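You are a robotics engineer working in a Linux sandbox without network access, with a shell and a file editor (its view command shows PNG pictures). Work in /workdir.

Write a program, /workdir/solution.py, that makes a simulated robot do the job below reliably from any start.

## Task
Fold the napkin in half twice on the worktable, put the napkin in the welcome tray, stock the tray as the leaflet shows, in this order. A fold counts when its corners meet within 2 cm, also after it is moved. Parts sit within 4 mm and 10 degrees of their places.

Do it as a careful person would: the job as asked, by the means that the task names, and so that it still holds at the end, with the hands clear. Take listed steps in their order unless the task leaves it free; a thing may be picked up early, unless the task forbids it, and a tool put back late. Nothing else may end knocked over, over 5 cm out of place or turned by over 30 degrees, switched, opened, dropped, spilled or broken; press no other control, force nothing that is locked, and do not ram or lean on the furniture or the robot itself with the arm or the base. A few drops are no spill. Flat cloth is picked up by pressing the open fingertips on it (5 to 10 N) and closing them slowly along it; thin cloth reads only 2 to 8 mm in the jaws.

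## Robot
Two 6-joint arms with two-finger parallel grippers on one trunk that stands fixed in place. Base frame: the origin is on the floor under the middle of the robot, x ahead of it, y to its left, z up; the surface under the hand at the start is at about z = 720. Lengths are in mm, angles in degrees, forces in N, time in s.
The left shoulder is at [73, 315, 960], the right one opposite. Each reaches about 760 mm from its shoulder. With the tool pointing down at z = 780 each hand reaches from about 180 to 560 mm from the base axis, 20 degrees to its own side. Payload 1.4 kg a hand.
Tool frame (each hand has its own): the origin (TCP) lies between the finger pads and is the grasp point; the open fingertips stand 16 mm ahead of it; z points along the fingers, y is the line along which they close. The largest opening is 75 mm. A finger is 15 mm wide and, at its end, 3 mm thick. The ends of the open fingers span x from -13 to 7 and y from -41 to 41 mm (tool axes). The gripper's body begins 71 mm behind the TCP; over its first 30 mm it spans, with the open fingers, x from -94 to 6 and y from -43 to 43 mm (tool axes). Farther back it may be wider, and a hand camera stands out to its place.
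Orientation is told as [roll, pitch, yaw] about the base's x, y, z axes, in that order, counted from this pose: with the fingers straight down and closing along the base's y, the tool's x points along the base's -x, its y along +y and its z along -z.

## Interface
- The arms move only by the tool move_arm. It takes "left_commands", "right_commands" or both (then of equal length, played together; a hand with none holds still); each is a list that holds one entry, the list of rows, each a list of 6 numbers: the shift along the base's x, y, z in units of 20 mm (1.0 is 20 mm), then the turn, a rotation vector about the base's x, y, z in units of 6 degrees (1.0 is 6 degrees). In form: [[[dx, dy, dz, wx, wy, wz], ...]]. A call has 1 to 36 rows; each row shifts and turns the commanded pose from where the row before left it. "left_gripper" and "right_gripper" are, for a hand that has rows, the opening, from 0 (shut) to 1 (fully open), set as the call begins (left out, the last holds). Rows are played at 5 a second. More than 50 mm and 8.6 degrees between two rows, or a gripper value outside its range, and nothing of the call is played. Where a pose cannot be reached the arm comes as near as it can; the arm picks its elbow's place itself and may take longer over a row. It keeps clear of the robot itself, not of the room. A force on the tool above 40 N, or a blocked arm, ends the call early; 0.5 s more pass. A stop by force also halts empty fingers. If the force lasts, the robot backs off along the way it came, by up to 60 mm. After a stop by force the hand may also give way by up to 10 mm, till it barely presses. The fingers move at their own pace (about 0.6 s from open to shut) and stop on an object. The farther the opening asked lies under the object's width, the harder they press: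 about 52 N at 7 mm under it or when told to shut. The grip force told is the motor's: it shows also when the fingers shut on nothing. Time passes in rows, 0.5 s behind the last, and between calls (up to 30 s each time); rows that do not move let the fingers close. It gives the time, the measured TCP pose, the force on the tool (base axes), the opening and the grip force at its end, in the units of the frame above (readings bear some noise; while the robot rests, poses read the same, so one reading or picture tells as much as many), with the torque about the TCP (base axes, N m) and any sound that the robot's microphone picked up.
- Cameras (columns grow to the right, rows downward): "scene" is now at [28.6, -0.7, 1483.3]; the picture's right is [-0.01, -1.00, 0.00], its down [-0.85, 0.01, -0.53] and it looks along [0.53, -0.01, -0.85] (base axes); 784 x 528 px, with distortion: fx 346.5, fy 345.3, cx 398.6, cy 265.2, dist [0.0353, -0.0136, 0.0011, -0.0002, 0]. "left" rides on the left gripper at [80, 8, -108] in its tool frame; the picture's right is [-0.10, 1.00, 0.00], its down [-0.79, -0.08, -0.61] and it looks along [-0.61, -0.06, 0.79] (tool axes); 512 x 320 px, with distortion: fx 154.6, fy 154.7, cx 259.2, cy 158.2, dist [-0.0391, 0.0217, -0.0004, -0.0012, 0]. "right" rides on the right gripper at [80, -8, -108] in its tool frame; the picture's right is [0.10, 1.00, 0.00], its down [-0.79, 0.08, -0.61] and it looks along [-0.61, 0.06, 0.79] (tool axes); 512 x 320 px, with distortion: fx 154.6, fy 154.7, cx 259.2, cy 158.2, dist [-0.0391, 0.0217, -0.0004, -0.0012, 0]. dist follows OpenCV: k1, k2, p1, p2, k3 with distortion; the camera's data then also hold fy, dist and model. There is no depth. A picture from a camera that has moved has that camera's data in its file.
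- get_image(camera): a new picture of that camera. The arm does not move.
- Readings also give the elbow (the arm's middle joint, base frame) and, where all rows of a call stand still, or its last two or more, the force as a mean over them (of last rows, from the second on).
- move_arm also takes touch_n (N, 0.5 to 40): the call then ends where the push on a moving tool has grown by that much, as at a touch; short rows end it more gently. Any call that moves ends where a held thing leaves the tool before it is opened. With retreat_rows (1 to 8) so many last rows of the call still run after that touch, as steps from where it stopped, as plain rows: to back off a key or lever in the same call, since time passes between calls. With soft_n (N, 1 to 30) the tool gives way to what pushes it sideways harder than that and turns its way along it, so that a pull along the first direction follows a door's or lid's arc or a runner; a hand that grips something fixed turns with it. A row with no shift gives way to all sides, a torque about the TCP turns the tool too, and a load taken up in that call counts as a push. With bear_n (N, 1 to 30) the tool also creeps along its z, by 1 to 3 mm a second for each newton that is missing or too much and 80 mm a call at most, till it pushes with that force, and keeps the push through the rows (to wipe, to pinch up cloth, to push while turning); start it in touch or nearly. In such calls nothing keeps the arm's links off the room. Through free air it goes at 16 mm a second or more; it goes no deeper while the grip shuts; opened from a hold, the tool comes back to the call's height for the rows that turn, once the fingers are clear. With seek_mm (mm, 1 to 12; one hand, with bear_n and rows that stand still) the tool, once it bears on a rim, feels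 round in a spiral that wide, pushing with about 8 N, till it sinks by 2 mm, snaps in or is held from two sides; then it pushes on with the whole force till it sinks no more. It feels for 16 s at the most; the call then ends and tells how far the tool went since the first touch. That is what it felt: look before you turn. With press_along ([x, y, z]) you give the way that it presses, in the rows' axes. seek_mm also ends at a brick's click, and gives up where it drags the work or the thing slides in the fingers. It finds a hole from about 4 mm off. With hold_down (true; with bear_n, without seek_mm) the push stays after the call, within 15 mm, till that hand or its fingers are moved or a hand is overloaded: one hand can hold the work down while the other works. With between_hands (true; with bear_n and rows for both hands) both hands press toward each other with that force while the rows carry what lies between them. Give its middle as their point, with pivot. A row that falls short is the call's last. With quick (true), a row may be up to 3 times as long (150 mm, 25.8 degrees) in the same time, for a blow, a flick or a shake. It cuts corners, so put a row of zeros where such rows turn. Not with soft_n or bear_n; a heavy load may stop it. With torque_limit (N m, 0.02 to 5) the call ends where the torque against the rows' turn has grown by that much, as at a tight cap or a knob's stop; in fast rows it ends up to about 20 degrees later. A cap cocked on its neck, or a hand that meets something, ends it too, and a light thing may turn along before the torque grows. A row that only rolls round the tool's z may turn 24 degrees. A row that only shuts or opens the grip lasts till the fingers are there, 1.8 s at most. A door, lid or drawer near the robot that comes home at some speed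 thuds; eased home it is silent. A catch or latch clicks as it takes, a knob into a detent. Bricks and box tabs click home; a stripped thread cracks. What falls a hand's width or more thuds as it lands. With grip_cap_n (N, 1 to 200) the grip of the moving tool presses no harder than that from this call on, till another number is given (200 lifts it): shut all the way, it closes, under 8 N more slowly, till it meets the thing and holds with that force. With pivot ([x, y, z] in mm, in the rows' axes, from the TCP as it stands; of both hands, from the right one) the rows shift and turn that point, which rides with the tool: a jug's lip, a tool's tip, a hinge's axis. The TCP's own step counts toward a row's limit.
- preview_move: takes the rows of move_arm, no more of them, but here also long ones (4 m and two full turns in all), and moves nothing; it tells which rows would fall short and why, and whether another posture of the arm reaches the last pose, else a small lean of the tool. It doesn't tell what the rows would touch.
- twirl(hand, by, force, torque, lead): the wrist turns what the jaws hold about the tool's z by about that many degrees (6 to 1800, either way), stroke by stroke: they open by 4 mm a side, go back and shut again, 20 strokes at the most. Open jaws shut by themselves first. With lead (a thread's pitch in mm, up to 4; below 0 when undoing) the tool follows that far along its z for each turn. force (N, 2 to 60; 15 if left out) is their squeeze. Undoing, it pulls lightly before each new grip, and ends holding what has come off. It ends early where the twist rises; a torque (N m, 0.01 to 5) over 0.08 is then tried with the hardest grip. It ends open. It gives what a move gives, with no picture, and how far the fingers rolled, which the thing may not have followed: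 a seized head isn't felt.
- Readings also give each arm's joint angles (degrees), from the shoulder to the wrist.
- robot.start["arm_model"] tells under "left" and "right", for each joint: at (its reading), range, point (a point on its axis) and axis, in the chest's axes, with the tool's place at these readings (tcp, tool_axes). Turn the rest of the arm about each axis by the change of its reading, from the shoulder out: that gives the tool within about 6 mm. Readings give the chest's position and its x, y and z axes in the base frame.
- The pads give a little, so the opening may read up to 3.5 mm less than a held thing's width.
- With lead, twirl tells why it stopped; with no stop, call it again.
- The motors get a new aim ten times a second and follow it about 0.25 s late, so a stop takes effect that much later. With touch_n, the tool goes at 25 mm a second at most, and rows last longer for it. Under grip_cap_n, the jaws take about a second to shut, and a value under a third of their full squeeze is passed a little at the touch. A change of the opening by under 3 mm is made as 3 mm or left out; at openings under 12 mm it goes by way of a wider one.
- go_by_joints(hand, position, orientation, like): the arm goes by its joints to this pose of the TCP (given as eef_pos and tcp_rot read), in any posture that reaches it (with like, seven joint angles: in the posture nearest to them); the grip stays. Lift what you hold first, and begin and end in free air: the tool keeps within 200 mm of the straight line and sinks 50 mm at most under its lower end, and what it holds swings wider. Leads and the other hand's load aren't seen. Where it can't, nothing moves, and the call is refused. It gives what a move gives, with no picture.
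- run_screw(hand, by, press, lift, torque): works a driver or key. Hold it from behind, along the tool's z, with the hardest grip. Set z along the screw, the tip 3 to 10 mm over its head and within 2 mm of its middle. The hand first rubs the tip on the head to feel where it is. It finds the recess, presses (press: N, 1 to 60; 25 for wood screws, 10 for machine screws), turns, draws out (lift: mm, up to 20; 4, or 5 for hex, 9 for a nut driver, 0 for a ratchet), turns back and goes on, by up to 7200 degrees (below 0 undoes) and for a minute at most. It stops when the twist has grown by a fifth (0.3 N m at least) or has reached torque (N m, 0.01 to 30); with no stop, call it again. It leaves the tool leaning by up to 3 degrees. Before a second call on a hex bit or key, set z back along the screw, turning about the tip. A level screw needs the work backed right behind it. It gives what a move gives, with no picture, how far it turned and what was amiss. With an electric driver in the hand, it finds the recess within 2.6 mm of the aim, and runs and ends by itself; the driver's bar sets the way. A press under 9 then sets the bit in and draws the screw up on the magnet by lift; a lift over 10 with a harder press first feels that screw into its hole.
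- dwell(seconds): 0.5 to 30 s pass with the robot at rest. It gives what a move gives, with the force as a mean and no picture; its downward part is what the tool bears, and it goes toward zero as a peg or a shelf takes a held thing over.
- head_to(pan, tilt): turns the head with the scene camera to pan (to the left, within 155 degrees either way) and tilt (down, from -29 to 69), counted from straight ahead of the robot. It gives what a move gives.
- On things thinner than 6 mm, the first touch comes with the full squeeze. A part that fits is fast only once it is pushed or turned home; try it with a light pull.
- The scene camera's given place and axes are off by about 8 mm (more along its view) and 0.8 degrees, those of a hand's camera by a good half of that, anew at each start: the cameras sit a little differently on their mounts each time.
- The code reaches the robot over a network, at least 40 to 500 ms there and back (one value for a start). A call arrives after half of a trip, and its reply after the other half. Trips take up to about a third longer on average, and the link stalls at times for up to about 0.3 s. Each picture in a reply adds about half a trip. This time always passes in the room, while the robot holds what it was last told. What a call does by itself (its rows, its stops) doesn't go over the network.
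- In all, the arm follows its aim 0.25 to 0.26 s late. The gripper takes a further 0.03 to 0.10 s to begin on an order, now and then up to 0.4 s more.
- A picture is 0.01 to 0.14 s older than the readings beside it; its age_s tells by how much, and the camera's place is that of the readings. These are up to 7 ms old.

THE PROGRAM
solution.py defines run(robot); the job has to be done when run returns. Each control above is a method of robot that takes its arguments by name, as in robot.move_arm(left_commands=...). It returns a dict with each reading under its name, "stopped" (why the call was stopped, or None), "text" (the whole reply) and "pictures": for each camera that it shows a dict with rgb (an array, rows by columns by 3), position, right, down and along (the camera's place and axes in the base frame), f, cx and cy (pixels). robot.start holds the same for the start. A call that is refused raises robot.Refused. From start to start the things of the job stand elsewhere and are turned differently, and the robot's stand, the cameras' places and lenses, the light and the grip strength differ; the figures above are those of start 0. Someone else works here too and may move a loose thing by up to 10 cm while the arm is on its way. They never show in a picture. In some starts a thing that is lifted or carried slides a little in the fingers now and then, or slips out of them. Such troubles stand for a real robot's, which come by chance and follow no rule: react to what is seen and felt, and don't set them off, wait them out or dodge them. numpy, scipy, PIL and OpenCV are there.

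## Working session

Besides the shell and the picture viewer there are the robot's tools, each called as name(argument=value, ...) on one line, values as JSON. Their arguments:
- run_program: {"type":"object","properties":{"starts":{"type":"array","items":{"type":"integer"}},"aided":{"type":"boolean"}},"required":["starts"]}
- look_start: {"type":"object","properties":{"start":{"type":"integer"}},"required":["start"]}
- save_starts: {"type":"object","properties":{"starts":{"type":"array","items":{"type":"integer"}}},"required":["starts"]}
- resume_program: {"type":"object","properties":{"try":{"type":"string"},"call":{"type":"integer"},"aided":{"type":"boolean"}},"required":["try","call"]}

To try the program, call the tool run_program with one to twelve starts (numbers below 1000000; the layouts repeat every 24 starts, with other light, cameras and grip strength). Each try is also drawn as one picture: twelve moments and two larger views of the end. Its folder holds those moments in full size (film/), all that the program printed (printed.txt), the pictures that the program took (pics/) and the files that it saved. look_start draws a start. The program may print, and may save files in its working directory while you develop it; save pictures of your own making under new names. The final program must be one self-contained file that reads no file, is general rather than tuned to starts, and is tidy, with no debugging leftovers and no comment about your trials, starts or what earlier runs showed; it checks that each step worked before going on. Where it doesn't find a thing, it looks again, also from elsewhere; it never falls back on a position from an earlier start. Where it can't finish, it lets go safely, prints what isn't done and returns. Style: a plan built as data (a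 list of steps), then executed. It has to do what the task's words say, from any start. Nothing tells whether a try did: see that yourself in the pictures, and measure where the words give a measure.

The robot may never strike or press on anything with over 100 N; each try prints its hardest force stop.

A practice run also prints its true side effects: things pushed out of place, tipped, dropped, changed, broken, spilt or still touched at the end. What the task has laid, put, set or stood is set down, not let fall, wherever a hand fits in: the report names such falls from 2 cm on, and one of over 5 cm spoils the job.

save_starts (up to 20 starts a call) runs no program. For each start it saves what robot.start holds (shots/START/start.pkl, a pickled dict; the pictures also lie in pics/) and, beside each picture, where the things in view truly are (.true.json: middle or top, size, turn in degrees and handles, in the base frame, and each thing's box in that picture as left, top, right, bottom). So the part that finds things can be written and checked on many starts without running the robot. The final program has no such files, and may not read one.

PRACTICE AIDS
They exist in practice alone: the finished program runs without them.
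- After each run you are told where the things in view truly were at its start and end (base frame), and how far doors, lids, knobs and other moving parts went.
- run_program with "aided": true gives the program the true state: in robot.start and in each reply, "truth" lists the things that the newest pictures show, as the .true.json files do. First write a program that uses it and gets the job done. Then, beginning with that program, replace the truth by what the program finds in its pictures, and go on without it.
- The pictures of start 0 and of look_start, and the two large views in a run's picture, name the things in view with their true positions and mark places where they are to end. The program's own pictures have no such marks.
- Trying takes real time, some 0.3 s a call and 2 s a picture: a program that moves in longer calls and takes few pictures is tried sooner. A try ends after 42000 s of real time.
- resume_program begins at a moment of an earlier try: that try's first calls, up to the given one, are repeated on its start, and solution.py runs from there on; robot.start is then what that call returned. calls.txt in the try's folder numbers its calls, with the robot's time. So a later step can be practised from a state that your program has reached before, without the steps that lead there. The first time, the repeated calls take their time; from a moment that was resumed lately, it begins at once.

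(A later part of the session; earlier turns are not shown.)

```bash
cd /workdir/dev; cat src/c_arms.py src/d_room.py src/e_tray.py src/k_hands.py | head -c 29500
```

```text
# ---------------------------------------------------------------- the arms

FULL_OPENING = 75.0
TIP = 16.0
SHORT = 'a hand fell short of its way'
# A joint stops this far short of its command, held by friction.
SLACK = np.radians([0.33, 1.12, 0.88, 0.7, 0.56, 0.62])
# In small steps: how far it stops short after turning back, how far it slips on when it does not,
# and the scatter of both.
SLACK_BACK = np.radians([0.24, 1.04, 0.82, 0.62, 0.55, 0.55])
SLIP = np.radians([0.02, 0.03, 0.17, 0.14, 0.08, 0.15])
SCATTER_BACK = np.radians([0.11, 0.33, 0.28, 0.2, 0.14, 0.16])
SCATTER_ON = np.radians([0.11, 0.15, 0.2, 0.2, 0.16, 0.15])
# How far a joint gives way, in radians for a newton millimetre.
GIVE = np.radians([0.72, 0.72, 0.72, 3.0, 3.2, 3.0]) / 1000
# The outlines of the two fingertips in the right hand's picture, in pixels from their apexes,
# and where such an apex is on the tool.
TIP_OUTLINES = [np.array([[-1, 4.3], [-3.2, 4.6], [-6.8, 8.1], [-17.2, 20], [-27.7, 28], [-1.1, 28], [-0.2, 20], [-0.2, 4.6]]),
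                np.array([[1.3, 4.3], [-0.5, 4.6], [-1.8, 8.3], [-3.2, 12.3], [-3.6, 28], [23.3, 28], [15.3, 20], [3.1, 4.6]])]
TIP_APEXES = np.array([[8.4, -38.8, 17.8], [8.4, 38.8, 17.8]])
# Spheres (x, y, z, radius) in the tool's frame: a shut finger, and the rest of the hand with its camera.
FINGER = np.array([[x, r, z, r] for z, back, r in ((14, 2, 2), (7, -8, 2.3), (0, -14, 2.8), (-10, -22, 3.5), (-20, -29, 4.5),
                                                  (-32, -38, 6), (-46, -58, 8), (-60, -80, 11))
                   for x in np.linspace(back, 7 - r, int((7 - back) / (2 * r + 3)) + 2)])
HAND = np.array([[x, y, -87, 17] for x in (-78, -44, -10) for y in (-28, 0, 28)]
                + [[-44, 0, -125, 40], [-66, 0, -166, 42], [-22, 0, -166, 42], [-44, 0, -205, 45]]
                + [[25, 0, -135, 12], [55, 0, -125, 12], [86, 0, -116, 21]])


def find_tip(image, outline, expected):
    """The pixel of a fingertip's apex, dark before a bright ground, and how well it matches."""
    apex = np.array([27 if outline[:, 0].mean() < 0 else 16, 4])
    shape = np.zeros((30 * 8, 44 * 8), np.uint8)
    cv2.fillPoly(shape, [np.round((outline + apex + 0.5) * 8 - 0.5).astype(np.int32)], 255)
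    shape = blur(cv2.resize(shape, (44, 30), interpolation=cv2.INTER_AREA), 0.9)
    u, v = np.round(expected - apex - 14).astype(int)
    score = cv2.matchTemplate(-np.clip(image[v:v + 58, u:u + 72], 70, 160), shape, cv2.TM_CCOEFF_NORMED)
    _, top, _, at = cv2.minMaxLoc(cv2.resize(score, None, fx=10, fy=10, interpolation=cv2.INTER_CUBIC))
    return np.array([u, v]) + apex + (np.array(at) - 4.5) / 10, top


class Arm:
    """One arm: its readings, and what the pictures have taught about where it truly is."""

    def __init__(self, name, start):
        self.name, self.side = name, (1 if name == 'left' else -1)
        self.chain = Chain(start['arm_model'][name], np.array(start['chest position']))
        self.update(start)
        self.lag = np.zeros(6)
        camera = View(start['pictures'][name])
        p, R = self.read
        self.camera = camera.placed(R.T @ (camera.p - p), R.T @ camera.R)
        self.mount = np.zeros(3)
        self.backdrops, self.tips = [], [(None, 0.0)] * 2
        self.fixes = []
        self.weights = None

    def update(self, reply):
        roll, pitch, yaw = reply[self.name + '_tcp_rot']
        self.read = np.array(reply[self.name + '_eef_pos'], float), tool(yaw, -pitch, roll)
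        q = np.radians(reply[self.name + '_joint angles'])[JOINTS]
        exact = self.chain.solve(self.read, -3)
        self.q = exact if exact is not None and np.abs(exact - q).max() < 0.01 else q
        self.opening = reply[self.name + '_opening']
        self.squeeze = reply[self.name + '_finger_force']
        self.force = np.array(reply[self.name + '_contact_force'], float)

    def fit_mount(self, rgb):
        """Shifts the camera on the tool so that the open fingertips are where its pictures show them."""
        self.backdrops.append(rgb[..., 0].astype(np.float32))
        images = self.backdrops[-1], np.percentile(self.backdrops, 85, axis=0).astype(np.float32)
        outlines = TIP_OUTLINES if self.side < 0 else [o * [-1, 1] for o in TIP_OUTLINES[::-1]]
        for i, expected in enumerate(self.camera.project(TIP_APEXES)):
            found = [find_tip(image, outlines[i], expected) for image in images]
            self.tips[i] = max(found + [self.tips[i]], key=lambda tip: tip[1])
        if self.tip_match > 0.8:
            tips = np.array([uv for uv, _ in self.tips])
            self.mount = least_squares(lambda m: np.r_[(self.camera.moved(m).project(TIP_APEXES) - tips).ravel() / 0.3, m / 5],
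                                       np.zeros(3)).x
            self.weights = None

    @property
    def tip_match(self):
        return min(match for _, match in self.tips)

    def _features(self, pose):
        return np.concatenate([pose[0] / 220, pose[1][:, 2] / 0.9, pose[1][:, 0] / 2.0])

    def _plane(self, pose):
        return turn(np.radians(bearing(pose[0] - self.chain.base)) * Z)

    @staticmethod
    def _kernel(a, b):
        d = ((a[:, None] - b[None]) ** 2).sum(-1)
        parts = np.stack([np.ones_like(d), np.exp(-d / 2), np.exp(-d / 0.08)])
        spread = np.array([[6, 7, 0.8]] * 3 + [np.radians([3.5, 1.0, 0.12])] * 3)
        return np.tensordot(spread ** 2, parts, 1)

    def _learn(self):
        """Gaussian-process regression of the true pose's offset from the read one."""
        fixes, offsets, noise = self.fixes[-80:], [], []
        for age, (read, seen, spread) in enumerate(fixes[::-1]):
            R = seen.R @ self.camera.R.T
            lever = -R @ (self.camera.p + self.mount)
            S = self._plane(read).T
            offsets.append(np.r_[S @ (seen.p + lever - read[0]), S @ turn_of(R @ read[1].T)])
            T = np.block([[S, S @ np.cross(np.eye(3), lever).T], [np.zeros((3, 3)), S]])
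            stale = np.r_[[1.0] * 3, np.radians([0.15] * 3)] * min(age, 1)
            noise.append(np.diag(T @ spread @ T.T) * (1 if age else 0.3) + stale ** 2)
        self.places = np.array([self._features(read) for read, _, _ in fixes[::-1]])
        K = self._kernel(self.places, self.places)
        self.weights = np.array([np.linalg.solve(K[k] + np.diag(np.array(noise)[:, k]), np.array(offsets)[:, k])
                                 for k in range(6)])

    def _offset(self, read):
        if not self.fixes:
            return np.zeros(3), np.eye(3)
        if self.weights is None:
            self._learn()
        e = (self._kernel(self._features(read)[None], self.places)[:, 0] * self.weights).sum(1)
        S = self._plane(read)
        return S @ e[:3], turn(S @ e[3:])

    def to_true(self, read):
        shift, spin = self._offset(read)
        return read[0] + shift, spin @ read[1]

    def to_read(self, pose):
        read = pose
        for _ in range(3):
            shift, spin = self._offset(read)
            read = pose[0] - shift, spin.T @ pose[1]
        return read

    @property
    def pose(self):
        return self.to_true(self.read)

    def joints(self, pose, margin=3.0):
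        return self.chain.solve(self.to_read(pose), margin)

    def view_from(self, pose, view):
        return view.placed(pose[0] + pose[1] @ (self.camera.p + self.mount), pose[1] @ self.camera.R)

    def shape(self, q, opening):
        """Spheres that fill the hand and the forearm: their middles and radii."""
        read_p, read_R, P, _ = self.chain.frames(q)
        p, R = self.to_true((read_p, read_R))
        fingers = FINGER + [0, opening / 2, 0, 0]
        hand = np.vstack([fingers, fingers * [1, -1, 1, 1], HAND])
        forearm = P[3] + np.linspace(0, 1, 7)[:, None] * (P[2] - P[3])
        return np.vstack([p + hand[:, :3] @ R.T, forearm]), np.r_[hand[:, 3], [48.0] * 7]

    def along_line(self, *poses):
        """The joints' track for straight moves through the poses."""
        track, a = [self.q], self.pose
        for b in poses:
            n = int(max(norm(b[0] - a[0]) / 20, angle_between(a[1], b[1]) / 6)) + 1
            for t in np.arange(1, n + 1) / n:
                q = self.joints(blend(a, b, t), 4.0 if t < 1 else 1.0)
                if q is not None:
                    track.extend(np.linspace(track[-1], q, int(np.abs(q - track[-1]).max() / 0.2) + 2)[1:])
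            if q is None:
                raise Trouble(f'the {self.name} hand cannot reach {b[0].round()}')
            a = b
        return np.array(track)

    def along_joints(self, *stops):
        """The joints' track for even turns through the given joint angles."""
        track = [self.q]
        for q in stops:
            track.extend(np.linspace(track[-1], q, int(np.abs(q - track[-1]).max() / 0.08) + 2)[1:])
        return np.array(track)

    def effort(self, track, pace):
        """For each point of a track, the rows that it takes to get there."""
        poses = [self.chain.pose(q) for q in track]
        steps = [max(norm(b[0] - a[0]) / pace, angle_between(a[1], b[1]) / min(6.0, 0.3 * pace), 1e-6)
                 for a, b in zip(poses, poses[1:])]
        return np.r_[0, np.cumsum(steps)]

    def commands(self, track, pressing):
        """The joint commands that make the joints follow a track in spite of their friction."""
        lead = self.lag if pressing else np.clip(self.lag, -1.35 * SLACK, 1.35 * SLACK)
        held, commands = track[0].copy(), [track[0] + self.lag]
        for q in track[1:]:
            moving = np.abs(q - held) > np.radians(0.04)
            way = np.sign(q - held)
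            lead = np.where(moving & (way * lead < 0.7 * SLACK), way * SLACK, lead)
            held = np.where(moving, q, held)
            commands.append(np.clip(q + lead, self.chain.low + 0.004, self.chain.high - 0.004))
        return np.array(commands)

    def strain(self, q, force):
        """How far the joint commands must lead for the tool to push with a force."""
        at, _, P, A = self.chain.frames(q)
        return GIVE * (np.cross(A, at - P) @ force)

    def fine_command(self, goal, stiffness):
        """The joint command for a last small correction. Only joints that do more good than harm take part."""
        p, R = self.to_read(goal)
        at, Rat, P, A = self.chain.frames(self.q)
        J = np.vstack([np.cross(A, at - P).T, A.T]) * stiffness[:, None]
        e = np.r_[p - at, turn_of(R @ Rat.T)] * stiffness
        choices = []
        for used in itertools.product((False, True), repeat=6):
            K = J * used
            step = np.linalg.solve(K.T @ K + 300 * np.eye(6), K.T @ e)
            onward = step * self.lag > 0.6 * SLACK_BACK * np.abs(step)
            scatter = K * np.where(onward, SCATTER_ON, SCATTER_BACK)
            choices.append((norm(e - K @ step) ** 2 + 0.7 * (scatter ** 2).sum(), step, onward))
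        _, step, onward = min(choices, key=lambda c: c[0])
        way = np.sign(step)
        back = way * (SLACK_BACK + 0.5 * np.clip(way * self.lag + SLACK_BACK, -0.006, 0.002))
        lead = np.where(onward, self.lag - way * np.minimum(SLIP, 0.5 * np.abs(step)), back)
        return self.q + step + np.where(step == 0, self.lag, lead)


def resampled(track, marks, at):
    return np.array([np.interp(at, marks, column) for column in track.T]).T


def rows_between(poses):
    return np.array([np.r_[(b[0] - a[0]) / 20, np.degrees(turn_of(b[1] @ a[1].T)) / 6] for a, b in zip(poses, poses[1:])])


class Body:
    """The robot: moves in true poses, and pictures with their true cameras."""

    def __init__(self, robot):
        self.robot = robot
        self.left, self.right = Arm('left', robot.start), Arm('right', robot.start)
        self.arms = (self.left, self.right)

    def call(self, control, **arguments):
        try:
            reply = getattr(self.robot, control)(**arguments)
        except self.robot.Refused as refusal:
            raise Trouble(f'{control} was refused: {refusal}')
        if 'left_eef_pos' in reply:
            for arm in self.arms:
                arm.update(reply)
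        return reply

    def picture(self, camera):
        return View(self.call('get_image', camera=camera)['pictures'][camera])

    def play(self, tracks, pace=35.0, rest=1, grips=None, push=None, pressing=False, loaded=False, **options):
        """Plays joint tracks together, at about `pace` mm a row. Returns why they ended early, if they did.

        The force `push` is built up in the rows of `rest`. With `pressing` a push that the hands already exert is kept.
        `loaded` hands may be held back by what they touch.
        """
        efforts = {arm: arm.effort(track, pace) for arm, track in tracks.items()}
        n = int(np.ceil(1.2 * max(e[-1] for e in efforts.values())))
        t = np.linspace(0, 1, n + 1)
        t = np.r_[t - 0.1 * np.sin(2 * np.pi * t) * min(1, 6 / n), np.ones(rest)]
        paths = {arm: resampled(track, efforts[arm], t * efforts[arm][-1]) for arm, track in tracks.items()}
        commands = {arm: arm.commands(path, pressing) for arm, path in paths.items()}
        if push is not None:
            for arm, c in commands.items():
                c[-rest:] += np.linspace(0, 1, rest + 1)[1:, None] * arm.strain(tracks[arm][-1], push)
        while True:
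            rows = {arm: rows_between([arm.chain.pose(q) for q in c]) for arm, c in commands.items()}
            too_long = np.flatnonzero(np.any([(np.linalg.norm(r[:, :3], axis=1) > 2.4) | (np.linalg.norm(r[:, 3:], axis=1) > 1.4)
                                              for r in rows.values()], axis=0))
            if not len(too_long):
                break
            commands = {arm: np.insert(c, too_long + 1, (c[too_long] + c[too_long + 1]) / 2, axis=0) for arm, c in commands.items()}
        count = len(next(iter(rows.values())))
        for part in np.array_split(np.arange(count), (count + 35) // 36):
            arguments = {arm.name + '_commands': [r[part].tolist()] for arm, r in rows.items()}
            arguments.update({arm.name + '_gripper': float(np.clip(g / FULL_OPENING, 0, 1)) for arm, g in (grips or {}).items()})
            reply = self.call('move_arm', **arguments, **options)
            if reply['stopped'] or 'out of reach' in reply['text']:
                for arm in tracks:
                    arm.lag = np.zeros(6)
                return reply['stopped'] or SHORT
        for arm in tracks:
            arm.lag = commands[arm][-1] - arm.q
            if not pressing and not loaded:
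                steps = np.diff(paths[arm][max(n - 4, 0):n + 1], axis=0)
                last = steps.sum(0)
                sure = (np.abs(last) > np.radians(1.0)) & (np.abs(steps).sum(0) < 1.01 * np.abs(last))
                give = np.radians(0.3)
                middle, half = np.where(sure, np.sign(last) * SLACK, 0), np.where(sure, give, SLACK + give)
                arm.lag = np.clip(arm.lag, middle - half, middle + half)
        return None

    def follow(self, tracks, **options):
        """Plays joint tracks that have to run to about their end."""
        why = self.play(tracks, **options)
        if why and (why != SHORT or any(norm(arm.chain.pose(track[-1])[0] - arm.read[0]) > 25 for arm, track in tracks.items())):
            raise Trouble(why)

    def move(self, ways, **options):
        """Straight moves through poses, for one arm or both."""
        self.follow({arm: arm.along_line(*poses) for arm, poses in ways.items()}, **options)

    def settle(self, goals, within=1.0, rounds=4, upright=0.5, degrees=1.5):
        """Small moves until the hands are at their goals. `upright` weighs errors in height."""
        stiffness = np.r_[1, 1, upright, [np.degrees(within / degrees)] * 3]
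        for _ in range(rounds):
            errors = {arm: np.r_[goal[0] - arm.pose[0], turn_of(goal[1] @ arm.pose[1].T)] * stiffness
                      for arm, goal in goals.items()}
            commands = {arm: arm.fine_command(goals[arm], stiffness) for arm, e in errors.items()
                        if max(norm(e[:3]), norm(e[3:])) > within}
            arguments = {}
            for arm, command in commands.items():
                path = np.linspace(arm.q + arm.lag, command, 3)
                if np.abs(path[-1] - path[0]).max() > 1e-4:
                    rows = rows_between([arm.chain.pose(q) for q in path[[0, 1, 2, 2]]])
                    arguments[arm.name + '_commands'] = [rows.tolist()]
            if not arguments:
                return
            stopped = self.call('move_arm', **arguments)['stopped']
            for arm, command in commands.items():
                arm.lag = np.zeros(6) if stopped else np.clip(command - arm.q, -2 * SLACK, 2 * SLACK)

    def grip(self, openings, rows=2, **options):
        arguments = {}
        for arm, opening in openings.items():
            arguments[arm.name + '_commands'] = [[[0.0] * 6] * rows]
            arguments[arm.name + '_gripper'] = float(np.clip(opening / FULL_OPENING, 0, 1))
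        return self.call('move_arm', **arguments, **options)

    def look(self, arm, table, covered):
        """A hand's picture with its true camera. Its match with the map teaches the arm where it is."""
        given = self.picture(arm.name)
        R = given.R @ arm.camera.R.T
        read = given.p - R @ arm.camera.p, R
        if arm.opening > FULL_OPENING - 0.5 and len(arm.backdrops) < 16:
            arm.fit_mount(given.rgb)
        guess = arm.view_from(arm.to_true(read), given)
        settled = len(arm.fixes) > 2
        view, fit, spread = table.locate(guess, covered, not arm.fixes)
        if arm.fixes and fit < 0.6 and not settled:
            view, fit, spread = table.locate(guess, covered, True)
        close = norm(view.p - guess.p) < 25 and angle_between(view.R, guess.R) < 3
        self.last_fit = fit, view, guess, spread
        if fit > 0.62 and (close or not settled or fit > 0.8):
            arm.fixes.append((read, view, spread * (0.3 / (1.1 - fit)) ** -2))
            arm.weights = None
        return arm.view_from(arm.to_true(read), given)
# ---------------------------------------------------------------- solids and clearances


@dataclass
class Solid:
    """A box, or a cylinder along its own z."""
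    centre: np.ndarray
    axes: np.ndarray
    half: np.ndarray
    round: bool = False

    def distance(self, points):
        c = np.abs((points - self.centre) @ self.axes)
        d = np.stack([np.hypot(c[..., 0], c[..., 1]), c[..., 2]], -1) - self.half[1:] if self.round else c - self.half
        return np.linalg.norm(np.maximum(d, 0), axis=-1) + np.minimum(d.max(-1), 0)

    def corners(self):
        return self.centre + (np.array(list(itertools.product((-1, 1), repeat=3))) * self.half) @ self.axes.T


def block(low, high):
    return Solid((np.array(low) + high) / 2, np.eye(3), (np.array(high) - low) / 2)


def furniture(table):
    """The robot's platform and the cabinets beside the table."""
    (near, right), (_, left) = table.low, table.high
    return [block([-300, -420, 600], [170, 420, 862]),
            block([near + 280, left, 600], [1500, 1500, 865]), block([near + 280, -1500, 600], [1500, right, 865])]


def clearance(spheres, solids):
    middles, radii = spheres
    return min([(solid.distance(middles) - radii).min() for solid in solids], default=1e3)


def gap_between(a, b):
    return (np.linalg.norm(a[0][:, None] - b[0][None], axis=-1) - a[1][:, None] - b[1][None]).min()


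def hidden(view, table, solids):
    """The cells of the map that solids hide from a camera."""
    mask = np.zeros(table.known.shape, np.uint8)
    for solid in solids:
        d = solid.corners() - view.p
        cells = ((view.p + d * (TABLE_Z - view.p[2]) / d[:, 2:])[:, :2] - table.low) / CELL
        cv2.fillConvexPoly(mask, cv2.convexHull(np.round(cells[:, ::-1]).astype(np.int32)), 1)
    return mask > 0
# ---------------------------------------------------------------- the tray

TRAY_HALF = np.array([114.0, 178.0])
RIM = 8.0
RIM_Z = 748.0
BED_Z = 726.0
BED_LONG = 214.0


@dataclass
class Tray:
    """The welcome tray. In its own axes x runs along the rack's rows and y points to the rack."""
    centre: np.ndarray
    yaw: float

    @property
    def axes(self):
        return turn(np.radians(self.yaw) * Z)

    def at(self, x, y, z):
        return at_height(self.centre + self.axes @ [x, y, 0], z)

    @property
    def bed(self):
        return self.at(0, RIM + BED_LONG / 2 - TRAY_HALF[1], BED_Z)

    def solids(self):
        w, h = TRAY_HALF
        boxes = [(-w, RIM - w, -h, h), (w - RIM, w, -h, h), (-w, w, -h, RIM - h), (-w, w, RIM + BED_LONG - h, h)]
        return [Solid(self.at((a + b) / 2, (c + d) / 2, (TABLE_Z + RIM_Z) / 2), self.axes, np.array([b - a, d - c, RIM_Z - TABLE_Z]) / 2)
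                for a, b, c, d in boxes]
# ---------------------------------------------------------------- moving about

# The point of the shut fingers that touches the table.
NIB = np.array([5.0, 0.0, 13.0])
TRAVEL_Z = 880.0
ARM_GAP = 36.0


def nib_of(pose):
    return pose[0] + pose[1] @ NIB


def by_nib(point, R):
    return point - R @ NIB, R


class Worker:
    """The robot at its table: pictures, and ways through the room."""

    def __init__(self, robot):
        self.body = Body(robot)
        self.left, self.right = self.arms = self.body.arms
        self.head = self.table = self.covered = None

    def solids(self):
        return furniture(self.table) + self.things() if self.table else []

    def other(self, arm):
        return self.right if arm is self.left else self.left

    def leaned(self, arm, point, R, margin=7.0, least=-30, room=-1e3):
        """The pose with the nib at a point, leaned outward from `R` as little as reach and room allow."""
        axis = np.cross(unit(flat(point) - arm.chain.base), Z)
        for lean in sorted(range(least, 90, 5), key=abs):
            pose = by_nib(point, turn(np.radians(lean) * axis) @ R)
            q = arm.joints(pose, margin=margin)
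            if q is not None and (room < 0 or clearance(arm.shape(q, 30), self.solids()) > room):
                return pose
        raise Trouble(f'the {arm.name} hand cannot reach {point.round()}')

    @staticmethod
    def gap(poses, opening):
        """How far hands at these poses are from each other."""
        shapes = [arm.shape(arm.joints(pose, margin=1), opening) for arm, pose in poses.items()]
        return gap_between(*shapes) if len(shapes) > 1 else np.inf

    def raised(self, arm, pose, by):
        try:
            return self.leaned(arm, nib_of(pose) + by * Z, pose[1], 5.0, room=10.0)
        except Trouble:
            return self.leaned(arm, nib_of(pose) + by * Z, pose[1], 3.0)

    def tracks_apart(self, tracks):
        """Whether the arms keep clear of each other when they follow these tracks together."""
        shapes = []
        for arm in self.arms:
            track = tracks.get(arm, np.array([arm.q, arm.q]))
            marks = arm.effort(track, 40)
            shapes.append([arm.shape(q, arm.opening) for q in resampled(track, marks, np.linspace(0, marks[-1], 16))])
        gaps = [gap_between(*two) for two in zip(*shapes)]
        return min(gaps) > min(ARM_GAP + 12, gaps[0], gaps[-1]) - 4

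    def way_over(self, arm, goal, aside):
        """A joint track to a pose, over everything that stands on the table, that comes in from `aside` mm to the arm's side."""
        ends = [arm.pose, goal] + [self.leaned(arm, nib_of(goal) + aside * arm.side * Y, goal[1], 3.0)] * (aside > 0)
        for extra in (0, 40, 80, 130, 180):
            start, end, *beside = [self.raised(arm, pose, max(TRAVEL_Z + extra - nib_of(pose)[2], 0)) for pose in ends]
            over = arm.along_joints(*[arm.joints(pose, margin=1) for pose in (start, *beside, end)])
            if min(clearance(arm.shape(q, FULL_OPENING), self.solids()) for q in over[min(2, len(over) - 1)::2]) > 12:
                break
        down = [arm.joints(blend(end, goal, t), margin=1) for t in (0.5, 1)]
        return arm.along_joints(*over[1:], *[q for q in down if q is not None])

    def part_hands(self):
        """Moves the hands apart, one at a time, where they block each other."""
        for arm, attempt in itertools.product(self.arms, range(3)):
            other, moves = self.other(arm), []
            for way in map(unit, itertools.product((-1, 0, 1), (0, arm.side), (0, 1))):
                pose = shifted(arm.pose, 35 * way)
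                q = arm.joints(pose)
                if q is not None and way.any() and clearance(arm.shape(q, arm.opening), self.solids()) > 3:
                    moves.append((gap_between(arm.shape(q, arm.opening), other.shape(other.q, other.opening)), q))
            for _, q in sorted(moves, key=lambda move: -move[0])[:5]:
                if not self.body.play({arm: arm.along_joints(q)}, pace=15):
                    break

    def travel(self, goals, grips=None):
        try:
            self.go_over(goals, grips)
        except Trouble:
            self.part_hands()
            self.go_over(goals, grips)

    def go_over(self, goals, grips):
        """Takes hands to poses by their joints."""
        low = [arm for arm in goals if nib_of(arm.pose)[2] < TRAVEL_Z - 15]
        if low:
            self.body.move({arm: [self.raised(arm, arm.pose, TRAVEL_Z - nib_of(arm.pose)[2])] for arm in low}, rest=0)
        for aside in (0, 80, 160):
            tracks = {arm: self.way_over(arm, goal, aside) for arm, goal in goals.items()}
            if self.tracks_apart(tracks):
                return self.body.follow(tracks, pace=40, grips=grips)
            for a, b in itertools.permutations(goals, 2):
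                if self.tracks_apart({a: tracks[a]}) and self.tracks_apart({a: tracks[a][[-1, -1]], b: tracks[b]}):
                    for arm in (a, b):
                        self.body.follow({arm: tracks[arm]}, pace=40, grips=grips and {arm: grips[arm]})
                    return None
        self.body.move({arm: [self.leaned(arm, nib_of(arm.pose) + 120 * arm.side * Y, arm.pose[1], 3.0)] for arm in goals})
        self.body.follow({arm: self.way_over(arm, goal, 160) for arm, goal in goals.items()}, pace=40, grips=grips)

    def park(self, *arms):
        """Takes hands out of the head's view of the table."""
        goals = {arm: (np.array([150, arm.side * 555, 1000.0]), tool(arm.side * 70, 10)) for arm in arms or self.arms}
        goals = {arm: goal for arm, goal in goals.items() if norm(goal[0] - arm.pose[0]) > 40}
        if goals:
            self.travel(goals)

    def overview(self):
        return self.body.picture('scene').placed(self.head.p, self.head.R)

    def look(self, arm):
        return self.body.look(arm, self.table, self.covered)
```

```bash
cd /workdir/dev; cat src/m_napkin.py | head -c 29800
```

```text
# ---------------------------------------------------------------- handling the napkin

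HALF = NAPKIN / 2
RIDGE_INSET = 17.0
RIDGE_OPENING = 44.0
PRESS = 8.0
P = dict(aop=44, ain=15, bop=36, bin=21, z=9, h=60, fwd=15, blift=0, wide=6, side=1, drag=260, knee=0.72, hang=140,
         sweep=30, sop=56, along=24, style='par', op=36, out=6, roll=3, low=14)


@dataclass
class Pinch:
    """Where the fingertips meet the cloth, and the hand's yaw, opening and lean there."""
    point: np.ndarray
    yaw: float
    opening: float = 50.0
    lean: float = 0.0
    cost: float = 0.0
    tilt: np.ndarray = field(default_factory=lambda: np.zeros(3))

    @property
    def pose(self):
        return by_nib(self.point, turn(self.tilt) @ tool(self.yaw, self.lean))


@dataclass
class Lay:
    """A planned lift of the napkin through the stops of `rise`, and its way down through the points of `slope`.

    A stop gives, for each hand, the point of its nib and its orientation. `across` points from the right hand to the left.
    """
    pinches: dict
    rise: list
    across: np.ndarray
    widest: float
    slope: list

    def stop(self, middle, span):
        return {arm: (middle + arm.side * span / 2 * self.across, R) for arm, (_, R) in self.rise[-1].items()}


def slope(start, end, hanging):
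    """The way down for cloth that hangs this far under the fingers, so that it trails behind them from its first touch."""
    return [start + (end - start) * t + height * Z
            for t, height in ((0, hanging + 45), (0, hanging + 15), (0.42, P['knee'] * hanging), (0.88, 0.1 * hanging + 4), (1, 6))]


class ClothWork(Worker):
    """Pinching, hanging and laying cloth."""

    grips = ()

    def see_cloth(self):
        self.park()
        view = self.overview()
        self.table.add(view, self.covered)
        uv = view.project(self.table.points)
        cloth = find_cloth(view, self.table, grow(hidden(view, self.table, self.things()), 1))
        wood = grow(bare_wood(sample(view.rgb.astype(np.float32), uv), view.shows(uv)), 2)
        self.free = (wood | grow(cloth.mask, 5)) & ~self.covered
        return cloth

    def is_free(self, middle, way, long, wide):
        d = (self.table.points[::3, ::3] - middle) @ np.array([way, np.cross(Z, way)]).T
        inside = (np.abs(d) < [long / 2, wide / 2]).all(-1)
        return (inside & ~self.free[::3, ::3]).sum() < 4

    def pinch_options(self, arm, wish, spread, leans):
        """Pinches like the wished one that an arm can make with both fingertips on the table, each with the arm's shape."""
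        options, out = [], bearing(wish.point - arm.chain.base)
        for change, flip in itertools.product(range(-spread, spread + 1, 10), (0, 180)):
            yaw, last = out + wrap(wish.yaw + change + flip - out), None
            for lean in sorted(leans, key=abs) if abs(yaw - out) < (90 if spread > 20 else 130) else []:
                if spread > 20 and last is not None and lean < last + 15:
                    continue
                cost = (change / (5 + spread / 4)) ** 2 + (lean / 35) ** 2 + (lean / 36) ** 6 + (abs(yaw - out) / 100) ** 4
                pinch = replace(wish, yaw=yaw, lean=lean, cost=cost)
                q = arm.joints(shifted(pinch.pose, -8 * Z), margin=9)
                if q is not None and clearance(arm.shape(q, wish.opening), self.solids()) > 5:
                    last = lean
                    options.append((pinch, arm.shape(q, wish.opening)))
        return options

    def choose_pinches(self, wishes, spread, leans=range(-25, 41, 5)):
        """The best pinches like the wished ones that the hands can make together."""
        if sum(arm.side * wish.point[1] for arm, wish in wishes.items()) < -40 and len(wishes) > 1:
            return None
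        options = [self.pinch_options(arm, wish, spread, leans) for arm, wish in wishes.items()]
        best, least = None, np.inf
        for choice in sorted(itertools.product(*options), key=lambda c: sum(pinch.cost for pinch, _ in c)):
            pinches, shapes = zip(*choice)
            cost = sum(pinch.cost for pinch in pinches)
            if cost > least:
                break
            gap = gap_between(*shapes) if len(shapes) > 1 else np.inf
            cost += 0.2 * max(ARM_GAP + 12 - gap, 0)
            if gap > ARM_GAP and cost < least:
                best, least = dict(zip(wishes, pinches)), cost
        return best

    def holding(self, stop, margins=(11.0,)):
        """Poses for a stop, leaned as reach and room need it."""
        for margin, gap, least in itertools.product(margins, (ARM_GAP + 10, ARM_GAP), (-30, 10, 20, 30, 40)):
            try:
                poses = {arm: self.leaned(arm, point, R, margin, least, margin - 5) for arm, (point, R) in stop.items()}
            except Trouble:
                continue
            if self.gap(poses, 5) > gap - 11 + margin:
                return poses
        raise Trouble('the hands cannot hold the napkin there')

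    def carry(self, stops, **options):
        poses = [self.holding(stop, (11.0, 7.0, 3.0)) for stop in stops]
        self.body.move({arm: [p[arm] for p in poses] for arm in stops[0]}, **options)

    def approach(self, pinches):
        """Brings open fingertips to just above the cloth. Returns the poses in which they will touch it."""
        self.travel({arm: self.raised(arm, pinch.pose, 70) for arm, pinch in pinches.items()},
                    {arm: pinch.opening for arm, pinch in pinches.items()})
        for arm in pinches:
            self.look(arm)
        poses = {arm: self.leaned(arm, pinch.point, pinch.pose[1], 6.0) for arm, pinch in pinches.items()}
        hover = {arm: shifted(pose, 12 * Z) for arm, pose in poses.items()}
        self.body.move({arm: [pose] for arm, pose in hover.items()}, pace=18)
        self.body.settle(hover, within=1.2, rounds=3, degrees=1.0)
        return poses

    def press(self, poses):
        self.body.move({arm: [shifted(pose, -2 * Z)] for arm, pose in poses.items()}, pace=8, rest=3, push=-PRESS * Z, pressing=True)
        HOOK('pressed', poses)

    def shut(self, arms):
        if self.body.grip({arm: 0 for arm in arms}, rows=8, grip_cap_n=60)['stopped']:
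            raise Trouble('the fingers jammed on the table')
        HOOK('shut')

    def pinch(self, pinches):
        poses = self.approach(pinches)
        self.press(poses)
        self.shut(poses)
        self.body.move({arm: [self.raised(arm, pose, 25)] for arm, pose in poses.items()}, pace=15)

    def check_held(self, arms):
        if not all(0.6 < arm.opening < 20 for arm in arms):
            raise Trouble('the napkin is not in the fingers')

    def let_go(self, arms, opening=30):
        if arms:
            self.grips = [nib_of(arm.pose) for arm in arms]
            self.body.grip({arm: opening for arm in arms}, rows=3)
            self.body.move({arm: [self.raised(arm, arm.pose, 35), self.raised(arm, shifted(arm.pose, 20 * arm.side * Y), 70)]
                            for arm in arms}, pace=20, rest=0)

    def stretch(self, lay):
        """Moves the hands apart till the cloth between them is taut. Returns how far apart they are."""
        def span():
            return (nib_of(self.left.pose) - nib_of(self.right.pose)) @ lay.across

        top = np.mean([point for point, _ in lay.rise[-1].values()], axis=0)
        while span() < lay.widest - 6:
            before, step = span(), min(lay.widest / 9, lay.widest - span())
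            self.carry([lay.stop(top, before + step)], pace=10, pressing=True)
            self.check_held(self.arms)
            if span() < before + 0.5 * step:
                break
        return span()

    def plan_lay(self, pinches, slope, across, widest=0.0, follow=None):
        """How to lift the napkin and draw it down a slope, with the hands abreast along `across`.

        The hands turn by the share `follow` of the cloth's turn; without it they turn as suits their reach.
        """
        middle = np.mean([pinch.point for pinch in pinches.values()], axis=0)
        top = at_height((middle + slope[0]) / 2, slope[0][2])
        line = sum(arm.side * (pinch.point - middle) for arm, pinch in pinches.items())
        spin = wrap(bearing(across) - bearing(line)) if widest else 0.0
        span = widest and np.clip(0.95 * norm(line), min(160, widest - 8), widest - 8)
        for share in (follow,) if follow else (1.0, 0.6, 0.2):
            rise = [{} for _ in range(4)]
            for arm, pinch in pinches.items():
                yaw, lean = pinch.yaw + share * spin, pinch.lean
                if not follow:
                    yaw, lean = -arm.side * share * np.clip(-arm.side * (pinch.yaw + spin), -35, 110), 0
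                for stop, t, up in zip(rise, (0.1, 0.4, 0.7, 1), (0.45, 0.75, 0.9, 1)):
                    aside = arm.side * (norm(line) + t * (span - norm(line))) / 2 * heading(bearing(line) + t * spin)
                    stop[arm] = (middle + (top - middle) * [t, t, up] + aside,
                                 tool(pinch.yaw + t * (yaw - pinch.yaw), pinch.lean + t * (lean - pinch.lean)))
            lay = Lay(pinches, rise, heading(bearing(line) + spin), widest, slope)
            try:
                for stop in [lay.stop(point, apart) for point in slope[::-1] + [top] for apart in {span, widest}] + rise:
                    self.holding(stop)
                return lay
            except Trouble:
                continue
        return None

    def lay(self, lay, take=None):
        """Takes hold of the napkin, hangs it and lays it down again."""
        HOOK('plan', lay.pinches)
        arms = list(lay.pinches)
        try:
            (take or self.pinch)(lay.pinches)
            self.check_held(arms)
            self.carry(lay.rise, pace=22)
            self.check_held(arms)
            span = self.stretch(lay) - lay.widest / 80 if lay.widest else 0
            self.carry([lay.stop(point, span) for point in lay.slope[:2]], pace=22, rest=4, loaded=True)
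            HOOK('hang')
            self.carry([lay.stop(point, span) for point in lay.slope[2:]], pace=20, loaded=True)
            HOOK('down')
        except Trouble:
            self.sink([arm for arm in arms if 0.6 < arm.opening < 20])
            raise
        finally:
            self.let_go([arm for arm in arms if arm.opening < 20 or nib_of(arm.pose)[2] < TABLE_Z + 40])

    def sink(self, arms):
        """Takes hands that still hold cloth down to the middle of the free table, if they can get there."""
        try:
            if arms and max(nib_of(arm.pose)[2] for arm in arms) > TABLE_Z + 45:
                place, middle = self.free_places()[0], np.mean([nib_of(arm.pose) for arm in arms], axis=0)
                self.carry([{arm: (at_height(place + nib_of(arm.pose) - middle, z), arm.pose[1]) for arm in arms}
                            for z in (middle[2], TABLE_Z + 20)], pace=25, loaded=True)
        except Trouble:
            pass

    def free_places(self):
        """Middles of free patches of table for the open napkin, the roomiest and handiest first."""
        wish, found = np.array([self.table.low[0] + 168, 0, TABLE_Z]), []
        taken = np.pad(~self.free, 1, constant_values=True).astype(np.float32)
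        for spare in (120, 100, 80, 60, 40, 20, 0, -20, -40):
            cells = ((NAPKIN + np.array([spare, min(spare, 30)])) / CELL).astype(int)
            blocked = cv2.boxFilter(taken, -1, tuple(cells), normalize=False, borderType=cv2.BORDER_REPLICATE)[1:-1, 1:-1]
            places = self.table.points[blocked < 25]
            if len(places):
                cost = np.linalg.norm((places - wish) * [3, 1, 1], axis=1) - spare - min(spare, 40)
                found.append((cost.min(), places[cost.argmin()]))
        if not found:
            raise Trouble('there is no room for the napkin on the table')
        return [place for _, place in sorted(found, key=lambda f: f[0])]


class NapkinWork(ClothWork):
    """Spreading and folding the napkin."""

    def long_slope(self, end, way, length):
        """A slope that starts as far back as there is room."""
        room = end[0] - max(self.table.low[0] - 45, 185) if way[0] > 0 else self.table.low[0] + 345 - end[0]
        start = end - way * min(room / abs(way[0]), 1.4 * length)
        return [start + (length + 60) * Z, start + (length + 15) * Z, (start + end) / 2 + (length / 2 + 10) * Z, end + 5 * Z]

    def was_held(self, bend):
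        return any(norm(flat(bend.point - grip)) < 65 for grip in self.grips)

    def two_hand_spreads(self, cloth):
        """Lays that take the napkin by the ends of a hem and draw it out with that hem in front."""
        choices = []
        for merit, start, end in cloth.hems()[:8] if cloth.area > 0.3 * NAPKIN ** 2 else cloth.far_sides():
            if min(start.hold[0][0], end.hold[0][0]) > self.table.low[0] + 15:
                merit -= 250 * (self.was_held(start) and self.was_held(end))
                for side, bends in ((1, (end, start)), (-1, (start, end))):
                    spin = abs(wrap(90 * side - bearing(end.point - start.point)))
                    if spin < 125:
                        choices.append((merit - 0.2 * spin + 25 * side, side, bends))
        for _, side, bends in sorted(choices, key=lambda choice: -choice[0])[:6]:
            pinches = self.hem_pinches(cloth, bends) or self.choose_pinches({arm: Pinch(*bend.hold) for arm, bend in zip(self.arms, bends)}, 80)
            for place in self.free_places()[:3] if pinches else []:
                yield self.plan_lay(pinches, self.long_slope(place + side * (HALF - 8) * X, side * X, NAPKIN - 14), Y, NAPKIN - 8)

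    def hem_pinches(self, cloth, bends):
        """Pinches that leave no crease in two square corners."""
        if max(bend.angle for bend in bends) > 125 or cloth.area < 0.4 * NAPKIN ** 2 or P['style'] == 'old':
            return None
        wishes = {}
        for arm, bend, other in zip(self.arms, bends, bends[::-1]):
            along = unit(other.point - bend.point)
            inward = np.cross(Z, along) * np.sign(np.cross(Z, along) @ (cloth.middle - bend.point))
            slant = max(1 / np.tan(np.radians(bend.angle)), 0)
            if P['style'] == 'par':
                depth = P['op'] / 2 + P['out']
                wishes[arm] = Pinch(bend.point + (RIDGE_INSET + slant * (depth + P['op'] / 3)) * along + depth * inward, bearing(along), P['op'])
            elif P['style'] == 'perp':
                depth = P['op'] / 2 + P['out']
                wishes[arm] = Pinch(bend.point + (depth + slant * 17) * along + 17 * inward, bearing(inward), P['op'])
            else:
                wishes[arm] = Pinch(bend.point + (P['op'] / 2 + P['out'] + 6) / np.tan(np.radians(bend.angle / 2)) * bend.inward, bearing(bend.inward), P['op'])
        pinches = self.choose_pinches(wishes, 20)
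        HOOK('style', bool(pinches))
        return pinches

    def one_hand_spreads(self, cloth):
        """Lays that take the napkin by a sharp tip and draw it out along the diagonal."""
        bends = [bend for bend in cloth.bends() if bend.hold[0][0] > self.table.low[0] + 15]
        for bend in sorted(bends, key=lambda bend: bend.angle - 60 * cloth.squareness(bend) + 80 * self.was_held(bend))[:4]:
            for arm in sorted(self.arms, key=lambda arm: -arm.side * bend.point[1]):
                pinches = self.choose_pinches({arm: Pinch(*bend.hold)}, 80)
                way = heading(45 * arm.side)
                for place in self.free_places()[:3] if pinches else []:
                    yield self.plan_lay(pinches, self.long_slope(place + 160 * way, way, 1.15 * NAPKIN), Y)

    def spread_once(self, cloth, one_hand=False):
        """Takes some of the folds out of the napkin by hanging it."""
        two, one = self.two_hand_spreads(cloth), self.one_hand_spreads(cloth)
        self.lay(first(itertools.chain(one, two) if one_hand else itertools.chain(two, one), 'the napkin offers no place to take it by'))

    def in_order(self, cloth):
        """The napkin's corners, counter-clockwise, with the side that was last held between the second and the third."""
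        corners = cloth.corners()
        k = np.linalg.norm((corners + np.roll(corners, -1, axis=0)) / 2 - np.mean(self.grips, axis=0), axis=1).argmin()
        return np.roll(corners, 1 - k, axis=0)

    def lies_open(self, cloth):
        a, b, c, d = self.in_order(cloth)
        return (cloth.area > 0.9 * NAPKIN ** 2 and abs(norm(a - d) - NAPKIN) < 10 and min(norm(b - a), norm(c - d)) > NAPKIN - 22
                and abs(unit(b - a + c - d)[0]) > 0.85)

    def strip_pinches(self, closed, opened):
        """Pinches at both ends of the line that runs across a strip's middle, from its closed edge to its open one."""
        along = unit(opened - closed)
        wishes = [Pinch(closed + P['ain'] * along, bearing(along), P['aop']), Pinch(opened - P['bin'] * along, bearing(along), P['bop'])]
        return self.choose_pinches(dict(zip(self.arms[::-1] if along[1] > 0 else self.arms, wishes)), 0, range(12, 49, 3))

    def first_folds(self, left, right):
        """Lays that take the open napkin by the ends of its middle line, so that its halves hang side by side.

        The strip comes to lie lengthwise in front of the robot.
        """
        along, choices = unit(right - left), []
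        pinches = self.choose_pinches({self.left: Pinch(left + RIDGE_INSET * along, bearing(along), RIDGE_OPENING),
                                       self.right: Pinch(right - RIDGE_INSET * along, bearing(along), RIDGE_OPENING)}, 0)
        for spin, side, x, y in itertools.product((-90, -75, -60, 60, 75, 90), (1, -1), range(160, 250, 20), range(-160, 161, 20)):
            across, place = heading(90 + spin), np.array([self.table.low[0] + x, y, TABLE_Z])
            way = side * np.cross(across, Z)
            for follow in (0.9, 0.7, 0.5) if x > HALF * (abs(across[0]) + abs(across[1]) / 2) + 8 else ():
                cost = (y / 100) ** 2 + ((place[0] - 420) / 80) ** 2 + (across[1] / 0.6) ** 2 + ((1 - follow) * spin / 22) ** 2
                choices.append((cost, across, way, place + HALF / 2 * way, follow))
        choices = [choice[1:] for choice in sorted(choices, key=lambda choice: choice[0]) if pinches]
        for doubt, (across, way, end, follow) in itertools.product((12, 0), choices):
            errors = [doubt * error for error in (way, -way, across, -across)] if doubt else []
            if self.is_free(end - 88 * way, way, 215, NAPKIN + 16):
                lay = self.plan_lay(pinches, slope(end - 215 * way, end, HALF - 10), across, norm(right - left) - 2 * RIDGE_INSET + 10, follow)
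                if lay and all(self.strip_pinches(end + e, end + e - HALF * way) for e in errors) and any(self.second_folds(end, end - HALF * way)):
                    HOOK('note', (bearing(across), follow))
                    yield lay

    def second_folds(self, closed, opened):
        """Lays that take the strip by the ends of the line across its middle."""
        pinches = self.strip_pinches(closed, opened)
        if pinches:
            line = pinches[self.left].point - pinches[self.right].point
            near, y = self.table.low[0], (closed + opened)[1] / 2
            for x, aside, across in itertools.product((490, 515, 460, 540), (0, 30, -30, 60, -60), (Y, unit(line))):
                way = np.cross(across, Z)
                end = np.array([max(x, near + 180), y + aside, TABLE_Z])
                if self.is_free(end - 75 * way, way, 170, HALF + 30):
                    yield self.plan_lay(pinches, slope(end - P['drag'] * way, end, P['hang']), across, norm(line) + P['wide'], 1.0)

    def tent(self, pinches):
        """Takes a ridge across a strip. One hand lifts the closed edge; the other guides the rising ridge, then clamps it."""
        lifter, guide = pinches
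        poses = self.approach(pinches)
        self.press({lifter: poses[lifter]})
        self.shut([lifter])
        self.body.settle({guide: shifted(poses[guide], P['z'] * Z)}, upright=1.5, rounds=3)
        inward = unit(pinches[guide].point - pinches[lifter].point)
        self.body.move({lifter: [shifted(poses[lifter], P['h'] * Z + P['fwd'] * inward)]}, pace=10)
        self.check_held([lifter])
        HOOK('tent')
        if P['blift']:
            self.body.move({guide: [shifted(poses[guide], (P['z'] + P['blift']) * Z)]}, pace=8, loaded=True)
        self.shut([guide])

    def fold_once(self, cloth):
        a, b, c, d = self.in_order(cloth)
        ends = cloth.on_border([a + HALF * unit(b - a), d + HALF * unit(c - d)], unit(b - a + c - d))
        self.lay(first(self.first_folds(*sorted(ends, key=lambda end: -end[1])), 'there is no room to fold the napkin'))

    def fold_again(self, cloth):
        a, b, c, d = self.in_order(cloth)
        ends = [(b + c) / 2, (a + d) / 2]
        snapped = cloth.on_border(ends, unit(c - b + d - a))
        HOOK('note', ('snap', [round((p - q) @ unit(c - b), 1) for p, q in zip(snapped, ends)]))
        self.lay(first(self.second_folds(*snapped), 'there is no room to fold the napkin again'), self.tent)

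    def unfold_strip(self, cloth):
        """Takes the upper layer by its hem and draws the napkin out again."""
        a, b, c, d = self.in_order(cloth)
        inward = unit(b - a + c - d)
        for ends in sorted([(a, d), (d, a)], key=lambda ends: -ends[0][1]):
            along = unit(ends[1] - ends[0])
            side = np.sign(np.cross(along, inward)[2]) * -1
            pinches = self.choose_pinches({arm: Pinch(end + 24 * way + 28 * inward, bearing(along), 36)
                                           for arm, end, way in zip(self.arms, ends, (along, -along))}, 20)
            for place in self.free_places()[:3] if pinches else []:
                yield self.plan_lay(pinches, self.long_slope(place + side * (HALF - 8) * X, side * X, NAPKIN - 14), Y, NAPKIN - 8)

    def unfold_by(self, point):
        """Takes the upper layer at a point and hangs the napkin from there."""
        for arm in sorted(self.arms, key=lambda arm: -arm.side * point[1]):
            pinches = self.choose_pinches({arm: Pinch(point, 0, 34)}, 80)
            way = heading(45 * arm.side)
            for place in self.free_places()[:3] if pinches else []:
                yield self.plan_lay(pinches, self.long_slope(place + 160 * way, way, 1.2 * NAPKIN), Y)

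    def sweep(self, arm, pinch, inward):
        """Takes all layers at an edge: one finger presses on the cloth, the other gathers the edge against it."""
        self.press(self.approach({arm: pinch}))
        self.body.move({arm: [shifted(arm.pose, P['shift'] * inward)]}, pace=6, pressing=True)
        self.shut([arm])
        self.body.move({arm: [self.raised(arm, arm.pose, P['low'])]}, pace=10)
        self.check_held([arm])

    def drag_way(self, pinch, middle, tray, way):
        """The stops that draw the folded napkin over the rim, so that it enters the tray along `way`."""
        start, end = pinch.point, tray.bed + norm(pinch.point - middle) * way
        knee = tray.bed - min(170, 0.6 * norm(flat(tray.bed - start))) * way
        t = np.linspace(0, 1, 60)[:, None]
        curve = (1 - t) ** 3 * start + 3 * t * (1 - t) * knee + t ** 3 * end
        marks = np.r_[0, np.cumsum(np.linalg.norm(np.diff(curve, axis=0), axis=1))]
        stops, behind, yaw = [], middle, pinch.yaw
        for last, point in itertools.pairwise(resampled(curve, marks, np.linspace(0, marks[-1], int(marks[-1] / 30) + 2))):
            yaw += wrap(bearing(point - behind) - bearing(last - behind))
            behind = point - unit(flat(point - behind)) * 1.3 * norm(start - middle)
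            near = Solid(tray.centre, tray.axes, np.r_[TRAY_HALF, 50]).distance(point)
            stops.append((at_height(point, np.interp(near, [25, 90], [RIM_Z + 14, TABLE_Z + P['low']])), yaw))
        return stops + [(at_height(end + 6 * way, BED_Z + 7), yaw)]

    def put_in_tray(self, cloth, tray):
        """Takes the folded napkin by the right end of its last fold and draws it into the tray."""
        arm, corners = self.right, self.in_order(cloth)
        back, end, other, _ = corners if corners[1][1] < corners[2][1] else corners[::-1]
        along = unit(other - end)
        inward = unit(back - end - ((back - end) @ along) * along)
        wish = Pinch(end + P['along'] * along + (P['sweep'] - P['sop'] / 2) * inward, bearing(along), P['sop'],
                     tilt=np.radians(P['roll']) * np.cross(inward, Z))
        choices = []
        for (pinch, _), k in itertools.product(self.pinch_options(arm, wish, 20, range(-20, 41, 10)), range(4)):
            way = heading(tray.yaw + 45 + 90 * k)
            veer = abs(wrap(bearing(way) - bearing(tray.bed - pinch.point)))
            if veer < 70:
                choices.append((pinch.cost + (veer / 40) ** 2 + (wrap(bearing(way) - bearing(end - cloth.middle)) / 70) ** 2, pinch, way))
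        for _, pinch, way in sorted(choices, key=lambda choice: choice[0]):
            stops = self.drag_way(replace(pinch, point=pinch.point + P['shift'] * inward), cloth.middle, tray, way)
            for follow in (1.0, 0.7):
                plan = [{arm: (point, tool(pinch.yaw + follow * (yaw - pinch.yaw), pinch.lean * max(1 - i / 4, 0)))} for i, (point, yaw) in enumerate(stops)]
                try:
                    for stop in plan:
                        self.holding(stop, (7.0,))
                except Trouble:
                    continue
                HOOK('plan', {arm: pinch})
                HOOK('note', ('drag', round(bearing(way)), follow, round(stops[-1][1] - pinch.yaw)))
                try:
                    self.sweep(arm, pinch, inward)
                    self.carry(plan[:len(plan) // 2], pace=14, loaded=True)
                    HOOK('hang')
                    self.carry(plan[len(plan) // 2:], pace=14, loaded=True)
                    HOOK('down')
                finally:
                    self.let_go([arm], 26)
                return
        raise Trouble('the tray is out of reach')

P.update(shift=16)
HOOK=lambda *a: None
```

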